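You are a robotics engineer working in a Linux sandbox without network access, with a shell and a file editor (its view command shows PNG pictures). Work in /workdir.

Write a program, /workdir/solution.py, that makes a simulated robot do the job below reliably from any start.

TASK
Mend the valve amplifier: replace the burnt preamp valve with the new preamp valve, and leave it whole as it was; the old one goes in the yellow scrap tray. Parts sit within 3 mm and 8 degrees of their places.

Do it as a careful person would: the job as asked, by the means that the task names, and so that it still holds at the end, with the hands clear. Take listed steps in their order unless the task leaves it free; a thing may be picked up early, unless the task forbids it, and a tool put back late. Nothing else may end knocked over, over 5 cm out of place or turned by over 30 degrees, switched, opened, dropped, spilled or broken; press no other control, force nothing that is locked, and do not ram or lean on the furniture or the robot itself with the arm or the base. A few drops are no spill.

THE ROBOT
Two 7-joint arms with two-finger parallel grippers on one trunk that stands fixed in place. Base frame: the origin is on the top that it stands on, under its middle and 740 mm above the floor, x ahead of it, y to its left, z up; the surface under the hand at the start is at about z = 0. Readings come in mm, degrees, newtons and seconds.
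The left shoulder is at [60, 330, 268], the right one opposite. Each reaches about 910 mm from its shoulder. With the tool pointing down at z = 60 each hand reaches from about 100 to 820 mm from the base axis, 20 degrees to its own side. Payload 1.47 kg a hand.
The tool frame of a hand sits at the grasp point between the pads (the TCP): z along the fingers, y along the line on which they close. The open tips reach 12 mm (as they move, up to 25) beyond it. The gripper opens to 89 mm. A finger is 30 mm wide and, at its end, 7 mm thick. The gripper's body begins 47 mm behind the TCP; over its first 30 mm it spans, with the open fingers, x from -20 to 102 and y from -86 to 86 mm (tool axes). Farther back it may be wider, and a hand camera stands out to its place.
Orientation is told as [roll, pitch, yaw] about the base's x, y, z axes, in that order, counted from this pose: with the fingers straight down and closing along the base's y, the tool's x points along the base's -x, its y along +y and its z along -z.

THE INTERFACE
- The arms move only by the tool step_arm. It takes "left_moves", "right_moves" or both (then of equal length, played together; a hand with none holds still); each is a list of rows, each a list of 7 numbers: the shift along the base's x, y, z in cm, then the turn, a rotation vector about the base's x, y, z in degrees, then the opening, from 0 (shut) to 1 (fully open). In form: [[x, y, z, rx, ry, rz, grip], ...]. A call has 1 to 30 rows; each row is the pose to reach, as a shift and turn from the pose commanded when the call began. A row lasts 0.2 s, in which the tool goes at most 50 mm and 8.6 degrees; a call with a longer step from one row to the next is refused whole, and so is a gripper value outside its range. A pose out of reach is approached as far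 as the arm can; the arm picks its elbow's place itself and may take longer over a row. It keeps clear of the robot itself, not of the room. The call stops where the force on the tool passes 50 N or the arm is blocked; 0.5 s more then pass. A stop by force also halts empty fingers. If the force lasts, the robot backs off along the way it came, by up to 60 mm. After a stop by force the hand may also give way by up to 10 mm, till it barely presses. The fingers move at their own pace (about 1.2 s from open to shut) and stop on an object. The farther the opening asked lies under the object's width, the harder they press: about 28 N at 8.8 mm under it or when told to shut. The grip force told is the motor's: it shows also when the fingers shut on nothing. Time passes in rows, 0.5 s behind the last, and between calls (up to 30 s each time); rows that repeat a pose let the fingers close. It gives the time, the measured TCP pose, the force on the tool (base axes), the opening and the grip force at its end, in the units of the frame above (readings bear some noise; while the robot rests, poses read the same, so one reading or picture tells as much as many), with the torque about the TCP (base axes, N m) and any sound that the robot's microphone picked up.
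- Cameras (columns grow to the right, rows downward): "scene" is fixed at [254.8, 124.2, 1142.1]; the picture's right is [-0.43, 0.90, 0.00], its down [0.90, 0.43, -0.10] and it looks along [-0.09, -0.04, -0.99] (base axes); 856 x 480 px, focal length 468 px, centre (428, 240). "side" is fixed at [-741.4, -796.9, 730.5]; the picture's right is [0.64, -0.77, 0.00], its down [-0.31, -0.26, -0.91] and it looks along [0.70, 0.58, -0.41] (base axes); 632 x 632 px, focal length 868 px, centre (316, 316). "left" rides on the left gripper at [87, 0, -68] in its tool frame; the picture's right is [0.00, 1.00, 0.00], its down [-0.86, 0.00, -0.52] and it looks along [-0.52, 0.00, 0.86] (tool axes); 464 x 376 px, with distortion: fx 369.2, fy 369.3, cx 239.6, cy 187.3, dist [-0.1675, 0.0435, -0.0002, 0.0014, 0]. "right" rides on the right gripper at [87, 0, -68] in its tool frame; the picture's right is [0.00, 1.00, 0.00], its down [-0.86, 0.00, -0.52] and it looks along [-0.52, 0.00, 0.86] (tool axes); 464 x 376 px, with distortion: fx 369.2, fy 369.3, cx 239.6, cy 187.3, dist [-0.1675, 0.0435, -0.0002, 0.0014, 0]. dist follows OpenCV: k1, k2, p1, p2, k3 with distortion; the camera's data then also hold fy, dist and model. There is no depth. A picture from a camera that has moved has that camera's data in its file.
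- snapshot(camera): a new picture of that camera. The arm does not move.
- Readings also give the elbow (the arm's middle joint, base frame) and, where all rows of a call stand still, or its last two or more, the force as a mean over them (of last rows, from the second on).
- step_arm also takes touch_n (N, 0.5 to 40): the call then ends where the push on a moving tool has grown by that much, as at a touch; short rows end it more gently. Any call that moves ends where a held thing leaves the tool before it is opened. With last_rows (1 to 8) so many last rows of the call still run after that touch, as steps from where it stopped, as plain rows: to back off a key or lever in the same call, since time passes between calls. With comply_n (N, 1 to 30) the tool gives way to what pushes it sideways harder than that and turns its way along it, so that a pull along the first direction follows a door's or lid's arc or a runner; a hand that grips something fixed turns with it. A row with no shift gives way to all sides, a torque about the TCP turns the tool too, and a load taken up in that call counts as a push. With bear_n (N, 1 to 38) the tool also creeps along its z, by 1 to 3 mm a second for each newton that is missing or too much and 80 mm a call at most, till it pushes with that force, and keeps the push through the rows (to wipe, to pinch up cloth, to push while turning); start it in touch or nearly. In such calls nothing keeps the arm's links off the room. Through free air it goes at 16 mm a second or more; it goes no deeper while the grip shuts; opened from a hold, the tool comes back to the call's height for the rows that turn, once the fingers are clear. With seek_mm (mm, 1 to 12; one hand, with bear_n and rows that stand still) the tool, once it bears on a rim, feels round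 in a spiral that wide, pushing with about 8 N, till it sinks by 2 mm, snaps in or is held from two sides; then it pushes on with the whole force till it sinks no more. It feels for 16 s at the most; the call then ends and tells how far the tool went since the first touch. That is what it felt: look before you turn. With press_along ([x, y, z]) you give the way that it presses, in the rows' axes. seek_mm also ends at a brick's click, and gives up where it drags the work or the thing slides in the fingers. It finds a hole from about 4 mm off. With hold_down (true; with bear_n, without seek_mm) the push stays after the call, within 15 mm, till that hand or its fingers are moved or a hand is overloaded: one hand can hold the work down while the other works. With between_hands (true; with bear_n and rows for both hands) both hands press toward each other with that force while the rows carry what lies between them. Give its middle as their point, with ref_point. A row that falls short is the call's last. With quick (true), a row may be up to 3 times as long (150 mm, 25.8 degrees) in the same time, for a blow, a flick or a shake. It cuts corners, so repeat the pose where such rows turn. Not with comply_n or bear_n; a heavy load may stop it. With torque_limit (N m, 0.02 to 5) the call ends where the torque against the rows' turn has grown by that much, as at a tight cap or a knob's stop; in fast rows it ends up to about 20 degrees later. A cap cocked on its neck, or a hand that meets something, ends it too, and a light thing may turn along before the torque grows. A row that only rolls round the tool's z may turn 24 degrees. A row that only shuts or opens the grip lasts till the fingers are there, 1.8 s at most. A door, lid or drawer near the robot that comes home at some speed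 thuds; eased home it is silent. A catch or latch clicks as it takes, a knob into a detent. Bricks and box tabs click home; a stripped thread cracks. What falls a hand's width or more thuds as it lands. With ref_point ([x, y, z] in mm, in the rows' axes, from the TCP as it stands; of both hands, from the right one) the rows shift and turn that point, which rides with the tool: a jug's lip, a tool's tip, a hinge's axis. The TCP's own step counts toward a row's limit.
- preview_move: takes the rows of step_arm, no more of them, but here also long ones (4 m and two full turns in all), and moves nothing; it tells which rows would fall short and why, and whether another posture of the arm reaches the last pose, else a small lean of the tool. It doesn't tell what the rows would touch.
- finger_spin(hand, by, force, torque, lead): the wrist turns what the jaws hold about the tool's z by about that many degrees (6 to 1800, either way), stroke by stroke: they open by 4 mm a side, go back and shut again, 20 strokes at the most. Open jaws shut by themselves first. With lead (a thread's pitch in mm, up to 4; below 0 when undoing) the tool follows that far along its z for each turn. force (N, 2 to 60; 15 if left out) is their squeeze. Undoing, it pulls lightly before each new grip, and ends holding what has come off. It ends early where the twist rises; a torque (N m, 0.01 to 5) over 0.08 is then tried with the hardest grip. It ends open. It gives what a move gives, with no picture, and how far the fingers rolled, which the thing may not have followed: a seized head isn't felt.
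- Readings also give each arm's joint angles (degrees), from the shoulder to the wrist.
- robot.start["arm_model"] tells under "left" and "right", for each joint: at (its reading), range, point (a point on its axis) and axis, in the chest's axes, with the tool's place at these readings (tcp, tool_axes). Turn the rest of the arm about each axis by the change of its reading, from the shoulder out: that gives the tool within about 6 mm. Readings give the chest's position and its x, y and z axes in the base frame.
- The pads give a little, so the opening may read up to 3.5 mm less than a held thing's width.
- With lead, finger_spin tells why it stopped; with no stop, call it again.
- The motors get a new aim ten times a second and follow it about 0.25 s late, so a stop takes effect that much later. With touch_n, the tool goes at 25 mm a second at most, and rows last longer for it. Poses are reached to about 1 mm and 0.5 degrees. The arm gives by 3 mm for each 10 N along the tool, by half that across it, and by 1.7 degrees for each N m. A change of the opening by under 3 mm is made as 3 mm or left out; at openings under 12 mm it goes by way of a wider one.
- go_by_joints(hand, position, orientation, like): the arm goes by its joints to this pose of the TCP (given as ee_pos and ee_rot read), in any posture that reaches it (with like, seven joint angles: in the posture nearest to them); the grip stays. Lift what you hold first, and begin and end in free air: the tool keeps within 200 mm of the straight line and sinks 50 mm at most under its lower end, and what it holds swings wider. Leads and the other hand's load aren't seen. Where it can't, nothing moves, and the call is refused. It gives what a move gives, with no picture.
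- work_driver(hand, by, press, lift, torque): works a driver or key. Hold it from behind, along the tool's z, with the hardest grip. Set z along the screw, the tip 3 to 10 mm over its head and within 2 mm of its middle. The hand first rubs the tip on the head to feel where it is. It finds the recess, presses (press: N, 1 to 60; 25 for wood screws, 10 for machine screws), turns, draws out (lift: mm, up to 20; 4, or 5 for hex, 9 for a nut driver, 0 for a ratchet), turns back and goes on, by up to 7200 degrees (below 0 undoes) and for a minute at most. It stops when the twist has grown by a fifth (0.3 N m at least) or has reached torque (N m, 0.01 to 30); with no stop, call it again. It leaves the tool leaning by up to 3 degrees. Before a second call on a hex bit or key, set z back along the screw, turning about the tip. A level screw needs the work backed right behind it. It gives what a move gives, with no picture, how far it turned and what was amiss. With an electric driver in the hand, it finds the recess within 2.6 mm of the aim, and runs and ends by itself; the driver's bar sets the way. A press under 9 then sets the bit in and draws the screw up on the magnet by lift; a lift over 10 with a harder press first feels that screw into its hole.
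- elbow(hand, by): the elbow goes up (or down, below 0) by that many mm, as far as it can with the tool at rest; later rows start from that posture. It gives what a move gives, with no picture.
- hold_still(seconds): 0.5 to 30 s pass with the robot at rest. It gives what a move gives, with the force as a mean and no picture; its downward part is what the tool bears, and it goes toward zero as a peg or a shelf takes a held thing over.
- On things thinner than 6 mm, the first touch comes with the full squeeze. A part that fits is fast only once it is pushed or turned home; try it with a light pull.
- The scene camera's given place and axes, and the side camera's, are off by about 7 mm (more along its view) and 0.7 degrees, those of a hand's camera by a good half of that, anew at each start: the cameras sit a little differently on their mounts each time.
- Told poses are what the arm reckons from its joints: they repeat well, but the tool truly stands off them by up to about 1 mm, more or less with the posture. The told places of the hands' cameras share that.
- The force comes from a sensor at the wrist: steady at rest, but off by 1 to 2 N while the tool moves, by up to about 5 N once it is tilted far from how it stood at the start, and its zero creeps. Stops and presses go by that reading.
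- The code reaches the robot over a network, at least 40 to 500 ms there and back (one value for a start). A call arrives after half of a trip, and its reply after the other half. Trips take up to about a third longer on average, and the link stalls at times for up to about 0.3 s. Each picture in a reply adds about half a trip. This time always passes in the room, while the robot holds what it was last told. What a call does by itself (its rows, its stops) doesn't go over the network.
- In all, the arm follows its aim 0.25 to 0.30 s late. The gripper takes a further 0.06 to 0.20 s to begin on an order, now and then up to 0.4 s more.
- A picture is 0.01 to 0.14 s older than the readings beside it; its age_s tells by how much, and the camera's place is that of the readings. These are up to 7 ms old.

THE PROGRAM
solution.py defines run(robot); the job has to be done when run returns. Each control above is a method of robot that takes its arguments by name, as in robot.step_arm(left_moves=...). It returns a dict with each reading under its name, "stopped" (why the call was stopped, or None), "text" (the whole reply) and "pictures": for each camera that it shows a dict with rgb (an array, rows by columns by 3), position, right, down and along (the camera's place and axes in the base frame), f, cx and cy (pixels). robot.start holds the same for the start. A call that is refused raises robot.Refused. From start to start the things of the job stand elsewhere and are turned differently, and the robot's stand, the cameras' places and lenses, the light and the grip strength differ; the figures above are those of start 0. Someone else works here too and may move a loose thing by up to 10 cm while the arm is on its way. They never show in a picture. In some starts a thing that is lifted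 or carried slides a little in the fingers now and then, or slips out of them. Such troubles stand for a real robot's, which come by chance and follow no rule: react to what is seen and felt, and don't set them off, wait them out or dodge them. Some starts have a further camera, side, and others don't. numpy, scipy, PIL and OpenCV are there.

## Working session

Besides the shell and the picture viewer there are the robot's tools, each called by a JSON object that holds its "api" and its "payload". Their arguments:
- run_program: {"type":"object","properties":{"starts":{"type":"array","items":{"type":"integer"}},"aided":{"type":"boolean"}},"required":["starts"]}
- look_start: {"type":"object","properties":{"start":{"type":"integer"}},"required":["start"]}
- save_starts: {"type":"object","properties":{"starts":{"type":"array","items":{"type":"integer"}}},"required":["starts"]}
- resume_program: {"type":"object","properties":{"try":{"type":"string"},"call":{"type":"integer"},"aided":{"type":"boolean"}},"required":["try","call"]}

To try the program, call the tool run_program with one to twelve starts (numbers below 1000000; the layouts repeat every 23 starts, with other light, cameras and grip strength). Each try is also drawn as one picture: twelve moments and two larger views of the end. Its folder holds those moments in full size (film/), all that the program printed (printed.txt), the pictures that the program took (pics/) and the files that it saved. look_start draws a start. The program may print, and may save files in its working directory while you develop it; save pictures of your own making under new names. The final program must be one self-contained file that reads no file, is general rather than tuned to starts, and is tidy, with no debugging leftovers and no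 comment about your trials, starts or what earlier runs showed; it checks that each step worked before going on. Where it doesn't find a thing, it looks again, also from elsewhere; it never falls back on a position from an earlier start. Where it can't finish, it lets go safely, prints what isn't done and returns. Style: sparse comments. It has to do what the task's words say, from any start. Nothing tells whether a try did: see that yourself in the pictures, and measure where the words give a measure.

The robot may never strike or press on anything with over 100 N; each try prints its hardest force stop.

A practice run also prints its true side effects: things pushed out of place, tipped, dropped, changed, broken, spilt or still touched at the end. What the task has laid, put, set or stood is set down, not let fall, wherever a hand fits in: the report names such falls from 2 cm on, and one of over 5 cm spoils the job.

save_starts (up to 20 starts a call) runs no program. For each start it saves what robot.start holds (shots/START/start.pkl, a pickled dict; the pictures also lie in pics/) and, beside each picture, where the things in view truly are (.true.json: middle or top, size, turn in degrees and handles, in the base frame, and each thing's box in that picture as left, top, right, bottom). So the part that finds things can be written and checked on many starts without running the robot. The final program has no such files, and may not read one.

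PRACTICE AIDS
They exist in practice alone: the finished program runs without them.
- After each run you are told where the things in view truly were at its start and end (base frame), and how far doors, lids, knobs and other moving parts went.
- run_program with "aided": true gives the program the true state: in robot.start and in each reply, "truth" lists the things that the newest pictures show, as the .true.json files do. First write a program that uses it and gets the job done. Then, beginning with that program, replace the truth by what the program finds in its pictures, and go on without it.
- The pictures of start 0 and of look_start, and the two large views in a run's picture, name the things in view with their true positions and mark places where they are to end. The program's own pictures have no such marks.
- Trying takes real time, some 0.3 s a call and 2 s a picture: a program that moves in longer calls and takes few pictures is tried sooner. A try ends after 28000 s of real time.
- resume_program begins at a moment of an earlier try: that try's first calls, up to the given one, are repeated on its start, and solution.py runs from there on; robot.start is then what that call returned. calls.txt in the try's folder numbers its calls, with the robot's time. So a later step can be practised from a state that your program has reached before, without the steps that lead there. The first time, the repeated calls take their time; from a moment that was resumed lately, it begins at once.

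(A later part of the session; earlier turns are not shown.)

```bash
cd /workdir; ls; ls dev runs; cat dev/p1_core.py; cat dev/dbg.py; cat dev/a1.py
```

```text
dev
pics
runs
shots
solution.py
start0
dev:
a1.py
arm.py
base.py
cam.py
dbg.py
e1.py
e2.py
e3.py
e4.py
e5.py
kin.py
lg.sh
mont.py
p1_core.py
summ.py

runs:
003_start0
004_start0
005_start0
006_start18
007_start2
008_start1
009_start10
009_start13
009_start16
009_start18
009_start19
009_start3
009_start5
009_start7
import cv2
import numpy as np
from scipy import ndimage, optimize
from scipy.spatial.transform import Rotation

UP = np.array([0., 0., 1.])
DOWN = np.diag([-1., 1., -1.])
OPEN = 88.9
EYE = np.array([87., 0., -68.])


class Trouble(Exception):
    pass


def unit(v):
    return v / np.linalg.norm(v, axis=-1, keepdims=True)


def spin(rotvec):
    return cv2.Rodrigues(np.radians(np.asarray(rotvec, float)))[0]


def rotvec(M):
    return Rotation.from_matrix(M).as_rotvec(degrees=True)


def wrap(deg):
    return (deg + 180) % 360 - 180


def bearing(v):
    return np.degrees(np.arctan2(v[1], v[0]))


def tool(yaw, pitch=0., roll=0.):
    return spin([0, 0, yaw]) @ spin([0, pitch, 0]) @ spin([roll, 0, 0]) @ DOWN


def swing_twist(T):
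    axis = np.cross(-UP, T[:, 2])
    swing = axis / max(np.linalg.norm(axis), 1e-9) * np.degrees(np.arccos(np.clip(-T[2, 2], -1, 1)))
    return swing, bearing((spin(-swing) @ T @ DOWN)[:, 0])


class Arm:
    def __init__(self, robot, side):
        self.robot, self.side = robot, side
        start = robot.start
        model, chest = start['arm_model'][side], np.array(start['chest position'])
        self.at, self.limits = np.array(model['at']), np.array(model['range'])
        self.points, self.axes = np.array(model['point']) + chest, unit(np.array(model['axis']))
        self.tcp = np.array(model['tcp']) + chest
        self.tool_axes = Rotation.from_matrix(np.array(model['tool_axes']).T).as_matrix()
        self.shoulder = self.points[0]
        self.grip = OPEN
        self.read(start)
        self.p, self.T = self.pos, self.rot

    def read(self, reply):
        get = lambda key: np.array(reply[f'{self.side}_{key}'], float)
        self.pos, self.force, self.moment = get('ee_pos'), get('contact_force'), get('moment')
        self.rot = tool(*get('ee_rot')[::-1])
        self.width, self.joints = float(get('grip_width')), get('joint angles')
        self.text = reply['text']

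    def forward(self, q):
        M, t, points, axes = np.eye(3), np.zeros(3), [], []
        for point, axis, angle in zip(self.points, self.axes, q - self.at):
            points.append(M @ point + t)
            axes.append(M @ axis)
            Q = spin(axis * angle)
            t, M = t + M @ (point - Q @ point), M @ Q
        return M @ self.tcp + t, M @ self.tool_axes, np.array(points), np.array(axes)

    def wrist_angle(self, p, T):
        return wrap(swing_twist(T)[1] - 180 - bearing(p - self.shoulder))

    def posture(self, p, T):
        """Elbow-up joint angles for a pose, or None."""
        sign = self.axes[0, 2]
        q = np.array([sign * bearing(p - self.shoulder), -20, 0, 130, 0, 90, -sign * self.wrist_angle(p, T)])
        for i in range(45):
            x, M, points, axes = self.forward(q)
            error = np.r_[(p - x) / 300, cv2.Rodrigues(T @ M.T)[0].ravel()]
            J = np.r_[np.cross(axes, x - points).T / 300, axes.T]
            inverse = J.T @ np.linalg.inv(J @ J.T + 1e-4 * np.eye(6))
            relax = -np.radians(q) * [0, 0, .5, 0, .15, 0, 0] * (i < 35)
            dq = inverse @ error + (np.eye(7) - inverse @ J) @ relax
            dq *= min(1, .3 / max(abs(dq).max(), 1e-9))
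            q = np.clip(q + np.degrees(dq), self.limits[:, 0] + 3, self.limits[:, 1] - 3)
        return q if np.linalg.norm(error) < 2e-3 else None

    def path(self, p0, T0, p, T, step, turn):
        """Poses along a line; the wrist turns the way that keeps it inside its range."""
        (s0, w0), (s1, _) = swing_twist(T0), swing_twist(T)
        around = wrap(bearing(p - self.shoulder) - bearing(p0 - self.shoulder))
        twist = self.wrist_angle(p, T) - self.wrist_angle(p0, T0) + around
        n = int(max(np.linalg.norm(p - p0) / step, np.hypot(twist, np.linalg.norm(s1 - s0)) / turn)) + 1
        return [(p0 + (p - p0) * k, spin(s0 + (s1 - s0) * k) @ tool(w0 + twist * k)) for k in np.arange(1, n + 1) / n]

    def rows(self, poses):
        return [[*map(float, np.r_[(p - self.p) / 10, rotvec(T @ self.T.T)]), self.grip / OPEN] for p, T in poses]

    def play(self, poses, **options):
        reply = self.robot.step_arm(**{f'{self.side}_moves': self.rows(poses)}, **options)
        self.read(reply)
        done = not reply['stopped'] and 'out of reach' not in self.text
        if done and 'bear_n' not in options:
            self.p, self.T = poses[-1]
        else:
            self.p = self.pos
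            if np.linalg.norm(rotvec(poses[-1][1] @ self.T.T)) > .01:
                self.T = self.rot
        return done

    def move(self, p=None, T=None, grip=None, step=35, turn=7.5, rest=0, **options):
        p = self.p if p is None else np.array(p, float)
        self.grip = self.grip if grip is None else float(grip)
        poses = self.path(self.p, self.T, p, self.T if T is None else T, step, turn)
        poses += poses[-1:] * rest
        size = 20 if len(poses) > 20 and abs(rotvec(poses[19][1] @ self.T.T)).max() > 60 else 30
        return all(self.play(poses[i:i + size], **options) for i in range(0, len(poses), size))

    def reaches(self, poses):
        reply = self.robot.preview_move(**{f'{self.side}_moves': self.rows(poses)})
        return 'every row is in reach' in reply['text']

    def by_joints(self, p, T, q):
        angles = Rotation.from_matrix(T @ DOWN).as_euler('xyz', degrees=True)
        try:
            reply = self.robot.go_by_joints(hand=self.side, position=[*map(float, p)],
                                            orientation=[*map(float, angles)], like=[*map(float, q)])
        except self.robot.Refused:
            return False
        self.read(reply)
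        done = not reply['stopped'] and np.linalg.norm(self.pos - p) < 5
        self.p, self.T = (np.array(p, float), T) if done else (self.pos, self.rot)
        return done

import pickle as _pk
def log(*a):
    with open('log.txt','a') as f: print(*[np.round(x,2) if isinstance(x,(np.ndarray,float)) else x for x in a],file=f)
class Spy:
    def __init__(s,r): s.r=r; s.start=r.start; s.Refused=r.Refused; s.n=0; s.truth={}; s.tag=''; s.note(r.start); s.pics=[]
    def note(s,o):
        for t in o.get('truth',[]): s.truth[t['name']+('_top' if 'top' in t else '')]=t
    def __getattr__(s,name):
        def call(**kw):
            s.n+=1
            try: o=getattr(s.r,name)(**kw)
            except s.Refused as e:
                log(s.n,name,'REFUSED',str(e)[:200]); raise
            s.note(o)
            opt={k:v for k,v in kw.items() if not k.endswith('_moves') and k not in('position','orientation','like','hand')}
            h='right' if 'right_moves' in kw or kw.get('hand')=='right' else 'left'
            if name=='snapshot':
                p=dict(o['pictures'][kw['camera']]); p.pop('rgb')
                s.pics.append(dict(n=s.n,tag=s.tag,cam=kw['camera'],pic=p,truth=o.get('truth'),pos=s.last['left_ee_pos'],rot=s.last['left_ee_rot'],w=s.last['left_grip_width']))
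                cv2.imwrite(f"v{s.n:03d}_{s.tag}.png",o['pictures'][kw['camera']]['rgb'][...,::-1])
                _pk.dump(s.pics,open('pics.pkl','wb'))
                log(s.n,'snap',s.tag)
            elif name=='preview_move': log(s.n,'preview',o['text'][:170])
            else:
                s.last=o
                extra=[l[:150] for l in o['text'].split('\n') if not l.startswith(('left_','right_','time','chest','left joints allow','right joints allow'))]
                log(s.n,name[:4],h[0],'t',o['time'],o[h+'_ee_pos'],o[h+'_ee_rot'],'F',o[h+'_contact_force'],'M',o[h+'_moment'],'w',o[h+'_grip_width'],'J',[int(j) for j in o[h+'_joint angles']],opt or '',extra or '')
            return o
        return call

def run(robot):
    robot=Spy(robot); robot.last=robot.start
    L,R=Arm(robot,'left'),Arm(robot,'right')
    def snap(tag,c='left'):
        robot.tag=tag; robot.snapshot(camera=c)
    def tr(n): return np.array(robot.truth[n]['centre'],float)
    def jump(p,T):
        p=np.array(p,float); q=L.posture(p,T)
        return q is not None and L.by_joints(p,T,q)
    def view(P,yaw,dist,tag,pitch=0):
        T=tool(yaw,pitch); p=np.array(P)-T@(EYE+dist*unit(np.array([-.47,0,.88])))
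        if L.reaches(L.path(L.p,L.T,p,T,60,20)) and L.move(p,T,rest=1): snap(tag)
    for q in ([100,-30,-100,95,0,70,-90],[150,-10,-168,80,0,75,-90]):
        x,M,_,_=R.forward(np.array(q,float)); R.by_joints(x,M,q)
    snap('scene','scene')
    L.move(L.p*[1,1,0]+[0,0,400])
    jump([250,30,400],tool(150)); snap('survey')
    jump([160,-120,330],tool(240)); snap('survey')
    jump([190,-200,330],tool(180)); snap('survey')
    V=tr('new preamp valve')
    a=bearing(V-R.shoulder)+180
    for y in (a-70,a-35,min(a+20,262)): view(V,y,260,'vfar')
    for y in (min(a+20,262),a-25,a-70): view(V,y,185,'vnear')
    L.move(L.p*[1,1,0]+[0,0,300])
    if robot.truth['new preamp valve']['tilt']>10: return
    C=tr('valve cage')*[1,1,0]
    for y,d in ((240,300),(170,230),(90,170),(10,230)): view(C+[10,0,150],y,d,'cage')
    L.move(C+[0,0,230],tool(90),grip=40)
    L.move(C+[0,0,179],step=8,touch_n=5); snap('preclose'); L.move(grip=0); snap('cagegrip')
    L.move(C+[0,0,200],step=4); L.move(C+[0,0,280],step=15); snap('cageup')
    K=np.array([190,600,0.])
    L.move([290,250,280],step=25); L.move([290,450,280],step=25); L.move(K+[0,0,280],step=25); L.move(K+[0,0,125],step=20); snap('cageup')
    L.move(K+[0,0,118.5],step=2,rest=1); L.move(grip=40); L.move(K+[0,0,230]); snap('cagepark')
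    S=C+[0,56,0]
    L.move([300,400,230]); L.move([280,200,230]); L.move(S+[0,0,220])
    for y,d in ((170,220),(90,200),(0,200)): view(S+[0,-10,70],y,d,'open')
    L.move(S+[0,0,150],tool(0),grip=42,rest=1); snap('shieldover')
    L.move(S+[0,0,112],step=8,touch_n=5); snap('preclose'); L.move(grip=0); snap('shieldgrip')
    L.move(S+[0,0,135],step=4); L.move(S+[0,0,200],step=15); snap('shieldup')
    H=np.array([280,450,0.])
    L.move([280,200,200],tool(60),step=25); L.move(H+[0,0,200],tool(120),step=25); L.move(H+[0,0,60],step=25); L.move(H+[0,0,45],step=3,touch_n=2)
    L.move(grip=42); L.move(H+[0,0,130]); snap('shieldpark'); L.move(H+[0,0,200])
    L.move([280,200,200],tool(60)); L.move(S+[0,0,200],tool(0)); L.move(S+[0,0,150],rest=1); snap('oldover')
    L.move(S+[0,0,110],step=8,touch_n=5); snap('preclose'); L.move(grip=0); snap('oldgrip')
    L.move(S+[0,0,125],step=2); L.move(S+[0,0,200],step=15); snap('oldup')
    Y=np.array(robot.truth['yellow scrap tray_top']['top'],float)*[1,1,0]
    L.move([260,-100,200],tool(60),step=25); L.move(Y+[0,0,170],tool(90),step=25); snap('tray')
    Y=np.array(robot.truth['yellow scrap tray_top']['top'],float)*[1,1,0]
    L.move(Y+[0,0,170]); L.move(Y+[0,0,60],step=20); L.move(Y+[0,0,45],step=3,touch_n=2); L.move(grip=40); L.move(Y+[0,0,170]); snap('trayafter')
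    L.move([220,-180,220],tool(170)); snap('survey2')
    t=robot.truth['new preamp valve']; V=tr('new preamp valve'); log('valve',t)
    if t['tilt']>10: return
    a=bearing(V-R.shoulder)+180; yaw=min(a,255); stripe=t['yaw']-90
    pitch=-18 if np.linalg.norm((V-R.shoulder)[:2])<130 else 0
    T=tool(yaw,pitch); G=V+[0,0,21]
    L.move(G-T[:,2]*130,T,grip=42); L.move(G-T[:,2]*45,rest=1); snap('newover'); log('valve',robot.truth['new preamp valve'])
    L.move(G,step=8,touch_n=3); snap('preclose'); L.move(grip=0); snap('newgrip')
    L.move(G+[0,0,30],step=8); L.move(G+[40,10,120],step=20); snap('newup')
    W=np.array([285,C[1]-190,0.])
    L.move(W+[0,0,180],tool(170,pitch),step=25); stripe+=170-yaw
    L.move(W+[0,0,56],step=20); L.move(W+[0,0,40],step=3,touch_n=2); L.move(grip=42); L.move(L.p-L.T[:,2]*80)
    for y in (240,150,60,-30): view(W+[0,0,25],y,190,'work')
    t=robot.truth['new preamp valve']; V=tr('new preamp valve'); log('valve',t,stripe); stripe=t['yaw']-90
    az=bearing(V-L.shoulder)+180; yaw=az+np.clip(wrap(stripe-180-az),-160,160); off=wrap(stripe-180-yaw)
    G=V*[1,1,0]+[0,0,48]
    L.move(G+[0,0,80],tool(yaw)); L.move(G+[0,0,45],rest=1); snap('newover')
    L.move(G,step=8,touch_n=3); snap('preclose'); L.move(grip=0); snap('newgrip')
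    L.move(G+[0,0,30],step=8); snap('newup'); L.move(G+[0,0,152],step=20)
    L.move(S+[0,0,200],tool(-off),step=25); L.move(S+[0,0,150],step=15,rest=1); snap('insert')
    L.move(S+[0,0,121],step=8,rest=2); snap('insert'); log('valve',robot.truth['new preamp valve'])
    L.move(S+[0,0,105],step=2,touch_n=4)
    L.move(rest=12,bear_n=18); snap('pushed'); log('valve',robot.truth['new preamp valve'])
    L.move(L.p+[0,0,4.5],rest=2)
    L.move(grip=40); L.move(S+[0,0,150],tool(0),rest=1); snap('seated'); L.move(S+[0,0,200])
    L.move([280,200,200],tool(60)); L.move(H+[0,0,200],tool(120),grip=42); L.move(H+[0,0,100],rest=1); snap('shieldpark')
    H=tr('valve shield')*[1,1,0]; L.move(H+[0,0,100]); L.move(H+[0,0,52],step=8,touch_n=3); snap('preclose'); L.move(grip=0); snap('shieldgrip')
    L.move(H+[0,0,200],step=20); L.move([280,200,200],tool(60),step=25); L.move(S+[0,0,200],tool(0),step=25); L.move(S+[0,0,172],step=10,rest=1); snap('shieldup')
    L.move(S+[0,0,108],step=4,touch_n=3); L.move(grip=42); L.move(S+[0,0,150],rest=1); snap('shieldover'); L.move(S+[0,0,230])
    L.move([280,200,230],tool(60)); L.move([300,400,230],tool(90)); L.move(K+[0,0,230],grip=40,rest=1); snap('cagepark')
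    K=tr('valve cage')*[1,1,0]; L.move(K+[0,0,160]); L.move(K+[0,0,119],step=8,touch_n=5); snap('preclose'); L.move(grip=0); snap('cagegrip')
    L.move(K+[0,0,280],step=20); L.move([290,450,280],step=25); L.move([290,250,280],step=25); L.move(C+[0,0,280],step=25); snap('cageup')
    L.move(C+[0,0,205],step=10,rest=1,touch_n=5); snap('cagelow'); L.move(C+[0,0,178.5],step=3,touch_n=6,rest=1)
    L.move(grip=40); L.move(C+[0,0,280],grip=80); snap('done')
```

```bash
cd /workdir; cat dev/cam.py dev/mont.py dev/lg.sh; ls runs/009_start16 runs/009_start16/* | head -100; nproc; free -g
```

```text
import numpy as np, cv2, pickle, json
from PIL import Image
class Cam:
    def __init__(s,p):
        s.rgb=p.get('rgb'); s.o=np.array(p['position'],float)
        s.M=np.array([p['right'],p['down'],p['along']],float)
        s.K=np.array([[p['f'],0,p['cx']],[0,p.get('fy',p['f']),p['cy']],[0,0,1.]])
        s.d=np.array(p.get('dist',np.zeros(5)),float)
    def px(s,X):
        X=np.array(X,float).reshape(-1,3)
        return cv2.projectPoints((X-s.o)@s.M.T,np.zeros(3),np.zeros(3),s.K,s.d)[0].reshape(-1,2)
    def ray(s,uv):
        n=cv2.undistortPointsIter(np.array(uv,float).reshape(-1,1,2),s.K,s.d,None,None,(3,30,1e-7)).reshape(-1,2)
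        r=np.c_[n,np.ones(len(n))]@s.M
        return r/np.linalg.norm(r,axis=1)[:,None]
    def hit(s,uv,z):
        r=s.ray(uv); return s.o+r*((z-s.o[2])/r[:,2])[:,None]
def load(f):
    if f.endswith('.pkl'): return Cam(pickle.load(open(f,'rb'))['pic'])
    p=json.load(open(f[:-4]+'.json')); p['rgb']=np.array(Image.open(f).convert('RGB')); return Cam(p)
def tri(obs):
    A=np.zeros((3,3));b=np.zeros(3)
    for c,uv in obs:
        r=c.ray(uv)[0];P=np.eye(3)-np.outer(r,r);A+=P;b+=P@c.o
    return np.linalg.solve(A,b)
def ortho(c,z,x0,x1,y0,y1,s=2):
    xs=np.arange(x1,x0,-1/s);ys=np.arange(y1,y0,-1/s)
    X,Y=np.meshgrid(xs,ys,indexing='ij')
    uv=c.px(np.c_[X.ravel(),Y.ravel(),np.full(X.size,z)]).astype(np.float32).reshape(*X.shape,2)
    return cv2.remap(c.rgb,uv[...,0],uv[...,1],cv2.INTER_LINEAR)
import sys
from PIL import Image, ImageDraw
def mont(files,out,cols,scale=1.0,labels=None,crop=None):
    ims=[Image.open(f).convert('RGB') if isinstance(f,str) else Image.fromarray(f) for f in files]
    if crop: ims=[i.crop(crop) for i in ims]
    ims=[i.resize((int(i.width*scale),int(i.height*scale)),Image.LANCZOS) for i in ims]
    w=max(i.width for i in ims);h=max(i.height for i in ims)
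    rows=(len(ims)+cols-1)//cols
    M=Image.new('RGB',(w*cols,h*rows))
    for k,i in enumerate(ims):
        M.paste(i,((k%cols)*w,(k//cols)*h))
        ImageDraw.Draw(M).text(((k%cols)*w+3,(k//cols)*h+3),str(labels[k]) if labels else (files[k][-28:] if isinstance(files[k],str) else str(k)),fill=(255,255,0))
    M.save(out)
if __name__=='__main__':
    mont(sys.argv[4:],sys.argv[1],int(sys.argv[2]),float(sys.argv[3]))
#!/bin/bash
# compact log: lg.sh run from to
awk -v a=$2 -v b=$3 '{ if ($1 ~ /^[0-9]+$/) n=$1; if (n>=a && n<=b) print }' runs/$1*/log.txt | sed -e 's/, /,/g' -e 's/ M \[[^]]*\]//' -e "s/ (left hand): the force on the tool changed by as much as was asked.*/ TOUCH/" -e 's/step l t //' | cut -c1-${4:-210}
runs/009_start16/calls.txt
runs/009_start16/film.png
runs/009_start16/log.txt
runs/009_start16/pics.pkl
runs/009_start16/printed.txt
runs/009_start16/solution.py
runs/009_start16/v003_scene.png
runs/009_start16/v006_survey.png
runs/009_start16/v008_survey.png
runs/009_start16/v010_survey.png
runs/009_start16/v014_vfar.png
runs/009_start16/v017_vfar.png
runs/009_start16/v024_cage.png
runs/009_start16/v027_cage.png
runs/009_start16/v030_cage.png
runs/009_start16/v033_cage.png
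runs/009_start16/v036_preclose.png
runs/009_start16/v038_cagegrip.png
runs/009_start16/v041_cageup.png
runs/009_start16/v046_cageup.png
runs/009_start16/v050_cagepark.png
runs/009_start16/v056_open.png
runs/009_start16/v059_open.png
runs/009_start16/v062_open.png
runs/009_start16/v064_shieldover.png
runs/009_start16/v066_preclose.png
runs/009_start16/v068_shieldgrip.png
runs/009_start16/v071_shieldup.png
runs/009_start16/v078_shieldpark.png
runs/009_start16/v083_oldover.png
runs/009_start16/v085_preclose.png
runs/009_start16/v087_oldgrip.png
runs/009_start16/v090_oldup.png
runs/009_start16/v093_tray.png
runs/009_start16/v099_trayafter.png
runs/009_start16/v101_survey2.png
runs/009_start16/v104_newover.png
runs/009_start16/v106_preclose.png
runs/009_start16/v108_newgrip.png
runs/009_start16/v111_newup.png
runs/009_start16/v119_work.png
runs/009_start16/v122_work.png
runs/009_start16/v125_work.png
runs/009_start16/v128_work.png
runs/009_start16/v131_newover.png
runs/009_start16/v133_preclose.png
runs/009_start16/v135_newgrip.png
runs/009_start16/v137_newup.png
runs/009_start16/v141_insert.png
runs/009_start16/v143_insert.png
runs/009_start16/v146_pushed.png
runs/009_start16/v150_seated.png
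runs/009_start16/v155_shieldpark.png
runs/009_start16/v158_preclose.png
runs/009_start16/v160_shieldgrip.png
runs/009_start16/v165_shieldup.png
runs/009_start16/v169_shieldover.png
runs/009_start16/v174_cagepark.png
runs/009_start16/v177_preclose.png
runs/009_start16/v179_cagegrip.png
runs/009_start16/v184_cageup.png
runs/009_start16/v186_cagelow.png
runs/009_start16/v190_done.png

runs/009_start16:
calls.txt
film
film.png
log.txt
pics
pics.pkl
printed.txt
solution.py
v003_scene.png
v006_survey.png
v008_survey.png
v010_survey.png
v014_vfar.png
v017_vfar.png
v024_cage.png
v027_cage.png
v030_cage.png
v033_cage.png
v036_preclose.png
v038_cagegrip.png
v041_cageup.png
v046_cageup.png
v050_cagepark.png
v056_open.png
v059_open.png
v062_open.png
v064_shieldover.png
v066_preclose.png
v068_shieldgrip.png
v071_shieldup.png
v078_shieldpark.png
v083_oldover.png
v085_preclose.png
v087_oldgrip.png
v090_oldup.png
2
               total        used        free      shared  buff/cache   available
Mem:               3           0           3           0           0           3
Swap:              0           0           0
```

```bash
cd /workdir; dev/lg.sh 009_start16 60 190 200
```

```text
60 preview every row is in reach
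61 73.2 [127.4,66.1,178.4] [-0.1,0.1,0.0] F [-0.1,-0.3,-0.1] w 39.6 J [99,-40,-22,157,-16,61,-90]  
62 snap open
63 74.2 [135.1,76.1,150.5] [-0.1,0.1,0.0] F [-0.1,-0.1,-0.2] w 42.8 J [98,-40,-25,162,-19,57,-90]  
64 snap shieldover
65 76.4 [135.2,76.1,112.5] [-0.1,0.1,0.0] F [-0.1,-0.3,0.4] w 42.4 J [98,-34,-28,165,-21,47,-90] {'touch_n': 5} 
66 snap preclose
67 77.9 [135.2,76.2,112.3] [-0.1,0.1,0.0] F [0.0,-0.9,0.3] w 26.0 J [98,-35,-28,165,-21,47,-90]  
68 snap shieldgrip
69 79.8 [134.7,76.2,134.8] [-0.1,0.1,0.0] F [-0.2,-0.2,0.0] w 26.0 J [98,-38,-26,163,-20,53,-90]  ['heard: pop']
70 81.3 [134.4,76.5,200.1] [-0.1,0.1,0.0] F [0.3,-0.4,-0.2] w 26.0 J [99,-45,-22,156,-17,67,-90]  
71 snap shieldup
72 83.7 [280.3,200.3,200.4] [-0.1,0.0,60.0] F [0.1,0.1,0.0] w 26.0 J [66,-51,-31,156,-25,71,-65]  
73 85.0 [279.6,285.0,199.6] [0.0,0.0,80.3] F [-0.3,-0.4,-0.2] w 0.0 J [51,-62,-32,160,-28,79,-59]  ['heard: thud','stopped in row 4 (left hand): the held thing left the tool; the commanded pose is now
74 87.5 [280.0,450.1,60.1] [0.0,0.1,80.3] F [-0.1,-0.3,0.0] w 0.0 J [31,-57,-73,166,-65,62,-82]  
75 89.3 [280.3,449.8,45.3] [0.0,0.0,80.3] F [-0.3,-0.2,0.1] w 0.0 J [33,-55,-77,166,-69,59,-81] {'touch_n': 2} 
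76 90.7 [280.2,449.7,45.2] [0.0,0.0,80.3] F [-0.4,-0.2,0.1] w 42.4 J [33,-55,-77,166,-69,59,-81]  
77 91.9 [279.9,449.9,130.2] [-0.2,-0.1,80.3] F [-0.3,-0.1,-0.1] w 42.4 J [28,-65,-56,162,-51,75,-86]  
78 snap shieldpark
79 93.2 [279.5,450.2,200.1] [-0.1,-0.1,80.3] F [0.0,-0.2,0.0] w 42.4 J [30,-67,-45,155,-41,85,-87]  
80 95.5 [279.5,199.3,200.5] [0.0,0.1,59.9] F [-0.1,0.0,-0.2] w 42.4 J [60,-48,-26,157,-20,69,-70]  
81 98.0 [134.9,76.3,199.9] [-0.1,0.1,0.1] F [0.1,0.1,-0.2] w 42.4 J [92,-43,-16,156,-12,66,-95]  
82 99.2 [135.1,76.7,150.7] [-0.2,0.1,0.2] F [-0.3,-0.3,0.2] w 42.4 J [91,-39,-18,162,-13,55,-95]  
83 snap oldover
84 101.4 [134.9,76.0,110.5] [-0.1,0.1,0.1] F [-0.1,-0.3,0.1] w 42.4 J [91,-33,-20,166,-14,46,-95] {'touch_n': 5} 
85 snap preclose
86 102.9 [134.9,76.0,110.4] [-0.2,0.1,0.1] F [-0.1,-0.8,0.2] w 21.1 J [91,-33,-20,166,-14,45,-95]  
87 snap oldgrip
88 105.2 [134.8,75.8,125.2] [-0.1,0.1,0.1] F [-0.2,-0.1,-0.4] w 21.1 J [91,-35,-19,165,-14,49,-95]  ['heard: pop']
89 107.0 [134.7,76.1,200.7] [-0.2,0.1,0.1] F [-0.2,-0.2,0.1] w 21.1 J [92,-43,-16,156,-12,66,-95]  
90 snap oldup
91 109.4 [260.4,-100.1,200.2] [0.1,0.1,59.8] F [-0.3,-0.3,0.1] w 21.1 J [83,2,-18,118,1,58,-56]  
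92 112.1 [265.4,-332.0,169.6] [-0.1,0.2,90.0] F [0.0,-0.4,0.0] w 21.1 J [80,53,-17,47,13,80,-22]  
93 snap tray
94 113.0 [265.1,-332.2,169.8] [-0.1,0.2,89.9] F [-0.1,-0.6,-0.2] w 21.1 J [80,53,-17,47,13,80,-22]  
95 114.9 [265.0,-332.1,60.3] [-0.1,0.0,90.0] F [-0.1,-0.1,0.0] w 21.1 J [82,58,-17,58,16,65,-24]  
96 116.5 [265.6,-332.2,52.6] [-0.1,0.1,90.0] F [-0.2,-0.5,0.6] w 21.1 J [82,58,-17,58,16,64,-24] {'touch_n': 2} ["stopped in row 5 TOUCH
97 117.7 [265.6,-332.1,52.6] [-0.1,0.0,90.0] F [-0.2,-0.2,0.3] w 39.6 J [82,58,-17,58,16,64,-24]  
98 119.2 [264.8,-331.8,170.2] [-0.1,0.1,89.9] F [-0.2,-0.6,0.4] w 39.6 J [80,53,-16,47,13,80,-22]  
99 snap trayafter
100 122.2 [219.4,-179.4,220.2] [0.3,0.1,170.2] F [-0.1,-0.3,0.6] w 39.6 J [104,14,-34,102,9,65,56]  
101 snap survey2
valve {'name': 'new preamp valve','centre': [156.0,-268.0,27.0],'size': [21.0,21.0,54.0],'yaw': -16.0,'tilt': 0,'foot_top_z': [0.0,54.0]}
102 124.3 [189.2,-246.4,172.3] [-0.1,-17.8,-147.1] F [-0.2,-0.5,0.8] w 42.8 J [99,26,-33,97,36,61,83]  
103 125.7 [167.2,-260.3,90.6] [-0.1,-17.8,-147.1] F [-0.1,-0.5,0.6] w 42.8 J [100,34,-30,99,43,53,79]  
104 snap newover
valve {'name': 'new preamp valve','centre': [156.0,-268.0,27.0],'size': [21.0,21.0,54.0],'yaw': -16.0,'tilt': 0,'foot_top_z': [0.0,54.0]}
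105 128.1 [155.6,-268.0,47.9] [0.0,-17.8,-147.1] F [0.1,-0.6,0.6] w 42.8 J [99,39,-27,98,46,49,78] {'touch_n': 3} 
106 snap preclose
107 129.6 [154.8,-267.7,47.6] [-0.1,-17.8,-147.2] F [-0.1,-0.7,0.4] w 20.9 J [99,39,-27,98,46,49,78]  
108 snap newgrip
109 131.2 [155.2,-267.5,78.2] [-0.1,-17.8,-147.2] F [-0.2,-0.2,0.1] w 20.9 J [100,36,-29,98,45,52,80]  
110 132.8 [195.4,-257.5,167.4] [-0.1,-17.8,-147.2] F [-0.3,-0.5,0.4] w 20.4 J [98,29,-33,94,37,62,83]  
111 snap newup
112 134.6 [284.3,-169.8,179.6] [0.1,-18.1,170.0] F [0.0,-0.4,0.3] w 20.4 J [84,29,-31,88,27,80,36]  
113 136.6 [284.1,-169.5,56.2] [0.1,-18.0,170.1] F [0.0,-0.5,0.6] w 20.4 J [83,38,-27,95,33,66,30]  
114 138.1 [284.2,-169.6,49.0] [0.0,-18.0,170.1] F [0.2,-0.3,1.0] w 20.4 J [82,39,-27,94,33,66,30] {'touch_n': 2} ["stopped in row 5 TOUCH
115 139.3 [284.2,-169.5,48.9] [0.0,-18.0,170.1] F [0.1,-0.6,0.2] w 42.4 J [82,39,-27,94,33,66,30]  
116 140.6 [308.6,-174.0,124.9] [0.0,-18.0,170.1] F [0.2,-0.5,0.6] w 42.4 J [80,36,-28,87,29,76,33]  
117 preview every row is in reach
118 143.5 [286.6,-167.4,124.8] [-0.1,-0.1,-120.0] F [0.1,-0.4,0.1] w 42.4 J [107,29,-48,106,26,56,107]  
119 snap work
120 preview every row is in reach
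121 147.0 [287.2,-170.9,124.9] [-0.2,0.1,149.9] F [0.1,-0.2,0.1] w 42.4 J [93,24,-31,106,15,53,25]  
122 snap work
123 preview every row is in reach
124 150.6 [284.2,-172.5,124.9] [0.0,-0.1,60.0] F [0.0,-0.3,0.3] w 42.4 J [82,22,-17,106,8,52,-59]  
125 snap work
126 preview every row is in reach
127 154.2 [282.7,-168.7,124.1] [0.0,-0.2,-30.0] F [0.1,-0.4,0.0] w 42.4 J [69,20,-3,107,1,51,-145]  
128 snap work
valve {'name': 'new preamp valve','centre': [285.0,-170.0,27.0],'size': [21.0,21.0,54.0],'yaw': -56.0,'tilt': 0,'foot_top_z': [0.0,54.0]} -148.87
129 156.7 [285.6,-169.9,127.5] [0.0,-0.1,34.3] F [-0.1,-0.2,0.5] w 42.4 J [77,21,-13,106,6,52,-84]  
130 157.8 [285.0,-170.1,93.0] [0.0,-0.1,34.1] F [0.2,-0.1,0.3] w 42.4 J [76,24,-12,108,6,47,-84]  
131 snap newover
132 160.3 [285.2,-169.7,47.2] [0.1,-0.1,34.1] F [0.0,-0.3,0.3] w 42.4 J [75,29,-10,109,7,41,-85] {'touch_n': 3} 
133 snap preclose
134 161.8 [285.3,-169.7,47.4] [0.0,-0.1,34.1] F [0.0,-0.3,0.4] w 21.1 J [75,29,-10,109,7,41,-85]  
135 snap newgrip
136 163.3 [284.8,-170.1,77.9] [0.0,-0.1,34.1] F [0.1,-0.3,-0.1] w 21.1 J [77,26,-12,108,7,45,-85]  
137 snap newup
138 165.4 [285.4,-169.7,199.3] [0.0,-0.1,34.1] F [-0.3,0.0,-0.3] w 21.1 J [76,16,-12,101,3,62,-82]  
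139 168.4 [135.0,75.9,199.0] [0.0,-0.2,0.1] F [0.1,-0.2,0.1] w 21.1 J [82,-41,-8,156,-6,64,-100]  
140 170.0 [135.0,75.7,150.0] [0.0,-0.2,0.1] F [0.0,-0.1,0.3] w 21.1 J [82,-37,-8,162,-6,54,-100]  
141 snap insert
142 171.9 [135.0,76.1,120.7] [0.0,-0.1,0.2] F [0.0,-0.3,0.3] w 21.1 J [82,-33,-9,165,-7,47,-100]  
143 snap insert
valve {'name': 'new preamp valve','centre': [135.0,76.0,100.0],'size': [21.0,21.0,54.0],'yaw': -90.0,'tilt': 0,'foot_top_z': [73.0,127.0]}
144 173.4 [135.2,76.1,116.5] [0.1,-0.1,0.2] F [-0.2,0.6,0.6] w 21.1 J [82,-32,-9,165,-7,46,-100] {'touch_n': 4} ["stopped in row 5 TOUCH
145 176.6 [135.2,75.8,108.9] [0.3,0.0,0.2] F [-2.7,8.3,16.2] w 21.1 J [82,-31,-9,166,-7,45,-101] {'bear_n': 18} ['heard: snap']
146 snap pushed
valve {'name': 'new preamp valve','centre': [135.0,76.0,88.0],'size': [21.0,21.0,54.0],'yaw': -90.0,'tilt': 0,'foot_top_z': [61.0,116.0]}
147 177.9 [135.2,76.0,108.9] [0.2,-0.1,0.2] F [-1.2,3.2,5.5] w 21.1 J [81,-31,-9,166,-7,44,-100]  
148 179.5 [135.1,76.1,108.9] [0.0,-0.1,0.1] F [-0.1,-0.2,0.2] w 39.6 J [81,-31,-9,166,-7,44,-100]  
149 180.7 [135.0,76.4,143.4] [0.0,-0.2,0.1] F [-0.1,-0.2,0.1] w 39.6 J [81,-36,-8,163,-6,53,-101]  
150 snap seated
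151 181.8 [135.1,75.9,193.3] [0.0,-0.2,0.1] F [-0.3,-0.2,0.0] w 40.0 J [81,-41,-7,157,-5,63,-101]  
152 184.2 [280.3,200.3,193.3] [0.1,0.0,60.1] F [0.4,-0.3,0.4] w 40.0 J [49,-45,-17,158,-13,66,-77]  
153 186.7 [279.6,450.3,193.0] [0.1,0.1,119.9] F [0.0,-0.3,0.1] w 42.8 J [11,-54,-35,157,-29,73,-61]  
154 188.1 [279.4,450.4,93.6] [0.1,0.0,119.8] F [-0.2,-0.2,0.4] w 42.8 J [10,-42,-46,168,-38,51,-60]  
155 snap shieldpark
156 190.1 [276.4,241.9,93.0] [-0.1,-0.1,119.7] F [0.2,-0.2,0.3] w 42.8 J [38,-38,-20,172,-17,45,-25]  
157 192.6 [277.0,242.0,45.5] [0.0,0.0,119.8] F [0.1,-0.2,0.3] w 42.8 J [38,-25,-22,175,-19,29,-25] {'touch_n': 3} 
158 snap preclose
159 194.3 [279.3,241.3,49.8] [-0.2,0.2,119.8] F [-0.6,-0.9,10.6] w 0.0 J [38,-26,-22,175,-19,30,-25]  
160 snap shieldgrip
161 195.4 [276.6,242.3,87.9] [0.0,0.1,119.8] F [-0.2,0.0,0.2] w 0.0 J [38,-38,-21,173,-18,44,-25]  ['stopped in row 3 (left hand): the held thing left the tool; the commanded pose is now the measured 
162 197.6 [280.4,200.3,200.5] [-0.2,0.1,59.5] F [0.0,0.2,0.3] w 0.0 J [58,-48,-24,157,-19,69,-71]  
163 199.8 [134.3,75.8,199.7] [0.2,0.2,-0.4] F [0.2,0.0,0.2] w 0.0 J [90,-42,-15,156,-11,66,-96]  
164 201.2 [134.5,76.3,172.0] [0.1,0.3,-0.3] F [-0.1,0.0,0.4] w 0.0 J [90,-40,-16,159,-11,60,-96]  
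165 snap shieldup
166 204.0 [135.3,75.7,139.9] [0.1,0.3,-0.3] F [-0.2,-0.3,0.6] w 0.0 J [89,-37,-17,163,-12,53,-96] {'touch_n': 3} ["stopped in row 11 TOUCH
167 205.5 [135.3,76.1,140.1] [0.1,0.3,-0.3] F [0.0,-0.1,0.2] w 42.0 J [89,-37,-17,163,-12,53,-96]  
168 206.5 [134.0,76.6,150.0] [0.1,0.3,-0.3] F [-0.1,-0.3,0.1] w 42.0 J [89,-38,-16,162,-12,55,-96]  
169 snap shieldover
170 207.8 [134.5,76.1,230.0] [0.0,0.3,-0.3] F [0.0,-0.1,0.2] w 42.0 J [90,-43,-13,152,-9,71,-97]  
171 210.0 [280.1,201.1,229.8] [-0.2,0.2,59.7] F [0.1,-0.2,0.0] w 42.0 J [59,-49,-23,153,-18,74,-71]  
172 211.9 [299.4,400.5,230.2] [0.0,0.1,90.0] F [0.0,-0.2,0.3] w 42.0 J [34,-61,-37,151,-32,84,-72]  
173 214.1 [189.3,600.2,229.6] [0.0,0.0,89.9] F [-0.1,-0.2,0.4] w 38.8 J [17,-76,-52,141,-51,100,-102]  
174 snap cagepark
175 215.4 [190.8,599.8,160.0] [0.0,0.0,89.9] F [0.1,-0.1,0.1] w 38.8 J [14,-79,-62,149,-61,93,-101]  
176 217.6 [190.4,600.1,119.0] [0.0,-0.1,89.9] F [-0.2,-0.2,0.3] w 38.8 J [13,-80,-70,152,-67,90,-101] {'touch_n': 5} 
177 snap preclose
178 219.3 [190.3,600.0,118.9] [0.0,-0.1,89.9] F [-0.3,-0.2,0.3] w 12.0 J [13,-80,-70,152,-67,90,-101]  
179 snap cagegrip
180 221.8 [191.0,599.4,280.3] [0.0,-0.1,89.9] F [-0.1,-0.2,-2.7] w 12.0 J [19,-72,-47,134,-46,104,-103]  
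181 224.0 [289.5,449.7,279.9] [0.0,-0.1,89.9] F [-0.1,-0.1,-2.7] w 12.0 J [30,-61,-36,142,-31,92,-80]  
182 226.4 [289.6,249.7,279.6] [0.0,-0.1,89.9] F [-0.1,-0.2,-3.0] w 12.0 J [41,-50,-15,146,-12,82,-56]  
183 229.3 [134.5,20.4,280.2] [0.0,0.0,89.9] F [-0.3,-0.1,-2.4] w 12.0 J [55,-33,17,137,9,75,-23]  
184 snap cageup
185 233.3 [135.2,20.2,204.6] [0.0,-0.1,89.9] F [-0.2,-0.2,-2.7] w 12.0 J [55,-30,19,147,10,61,-23] {'touch_n': 5} 
186 snap cagelow
187 235.8 [134.7,19.7,184.2] [0.0,-0.1,89.9] F [-0.1,0.1,-1.9] w 12.0 J [55,-28,19,149,11,57,-23] {'touch_n': 6} ["stopped in row 10 TOUCH
188 237.0 [134.8,19.7,184.1] [0.0,-0.1,89.9] F [-0.2,-0.2,0.2] w 39.6 J [55,-28,19,149,11,57,-23]  
189 238.2 [135.1,20.2,280.2] [0.0,0.1,89.9] F [-0.2,-0.2,-0.1] w 79.7 J [54,-33,17,137,9,75,-23]  
190 snap done
```

```bash
cd /workdir; python3 dev/mont.py /tmp/m1.png 5 0.75 $(ls runs/009_start16/v*.png | head -25); python3 dev/mont.py /tmp/m2.png 5 0.75 $(ls runs/009_start16/v*.png | tail -n +26 | head -30)
```

```text
(no output)
```

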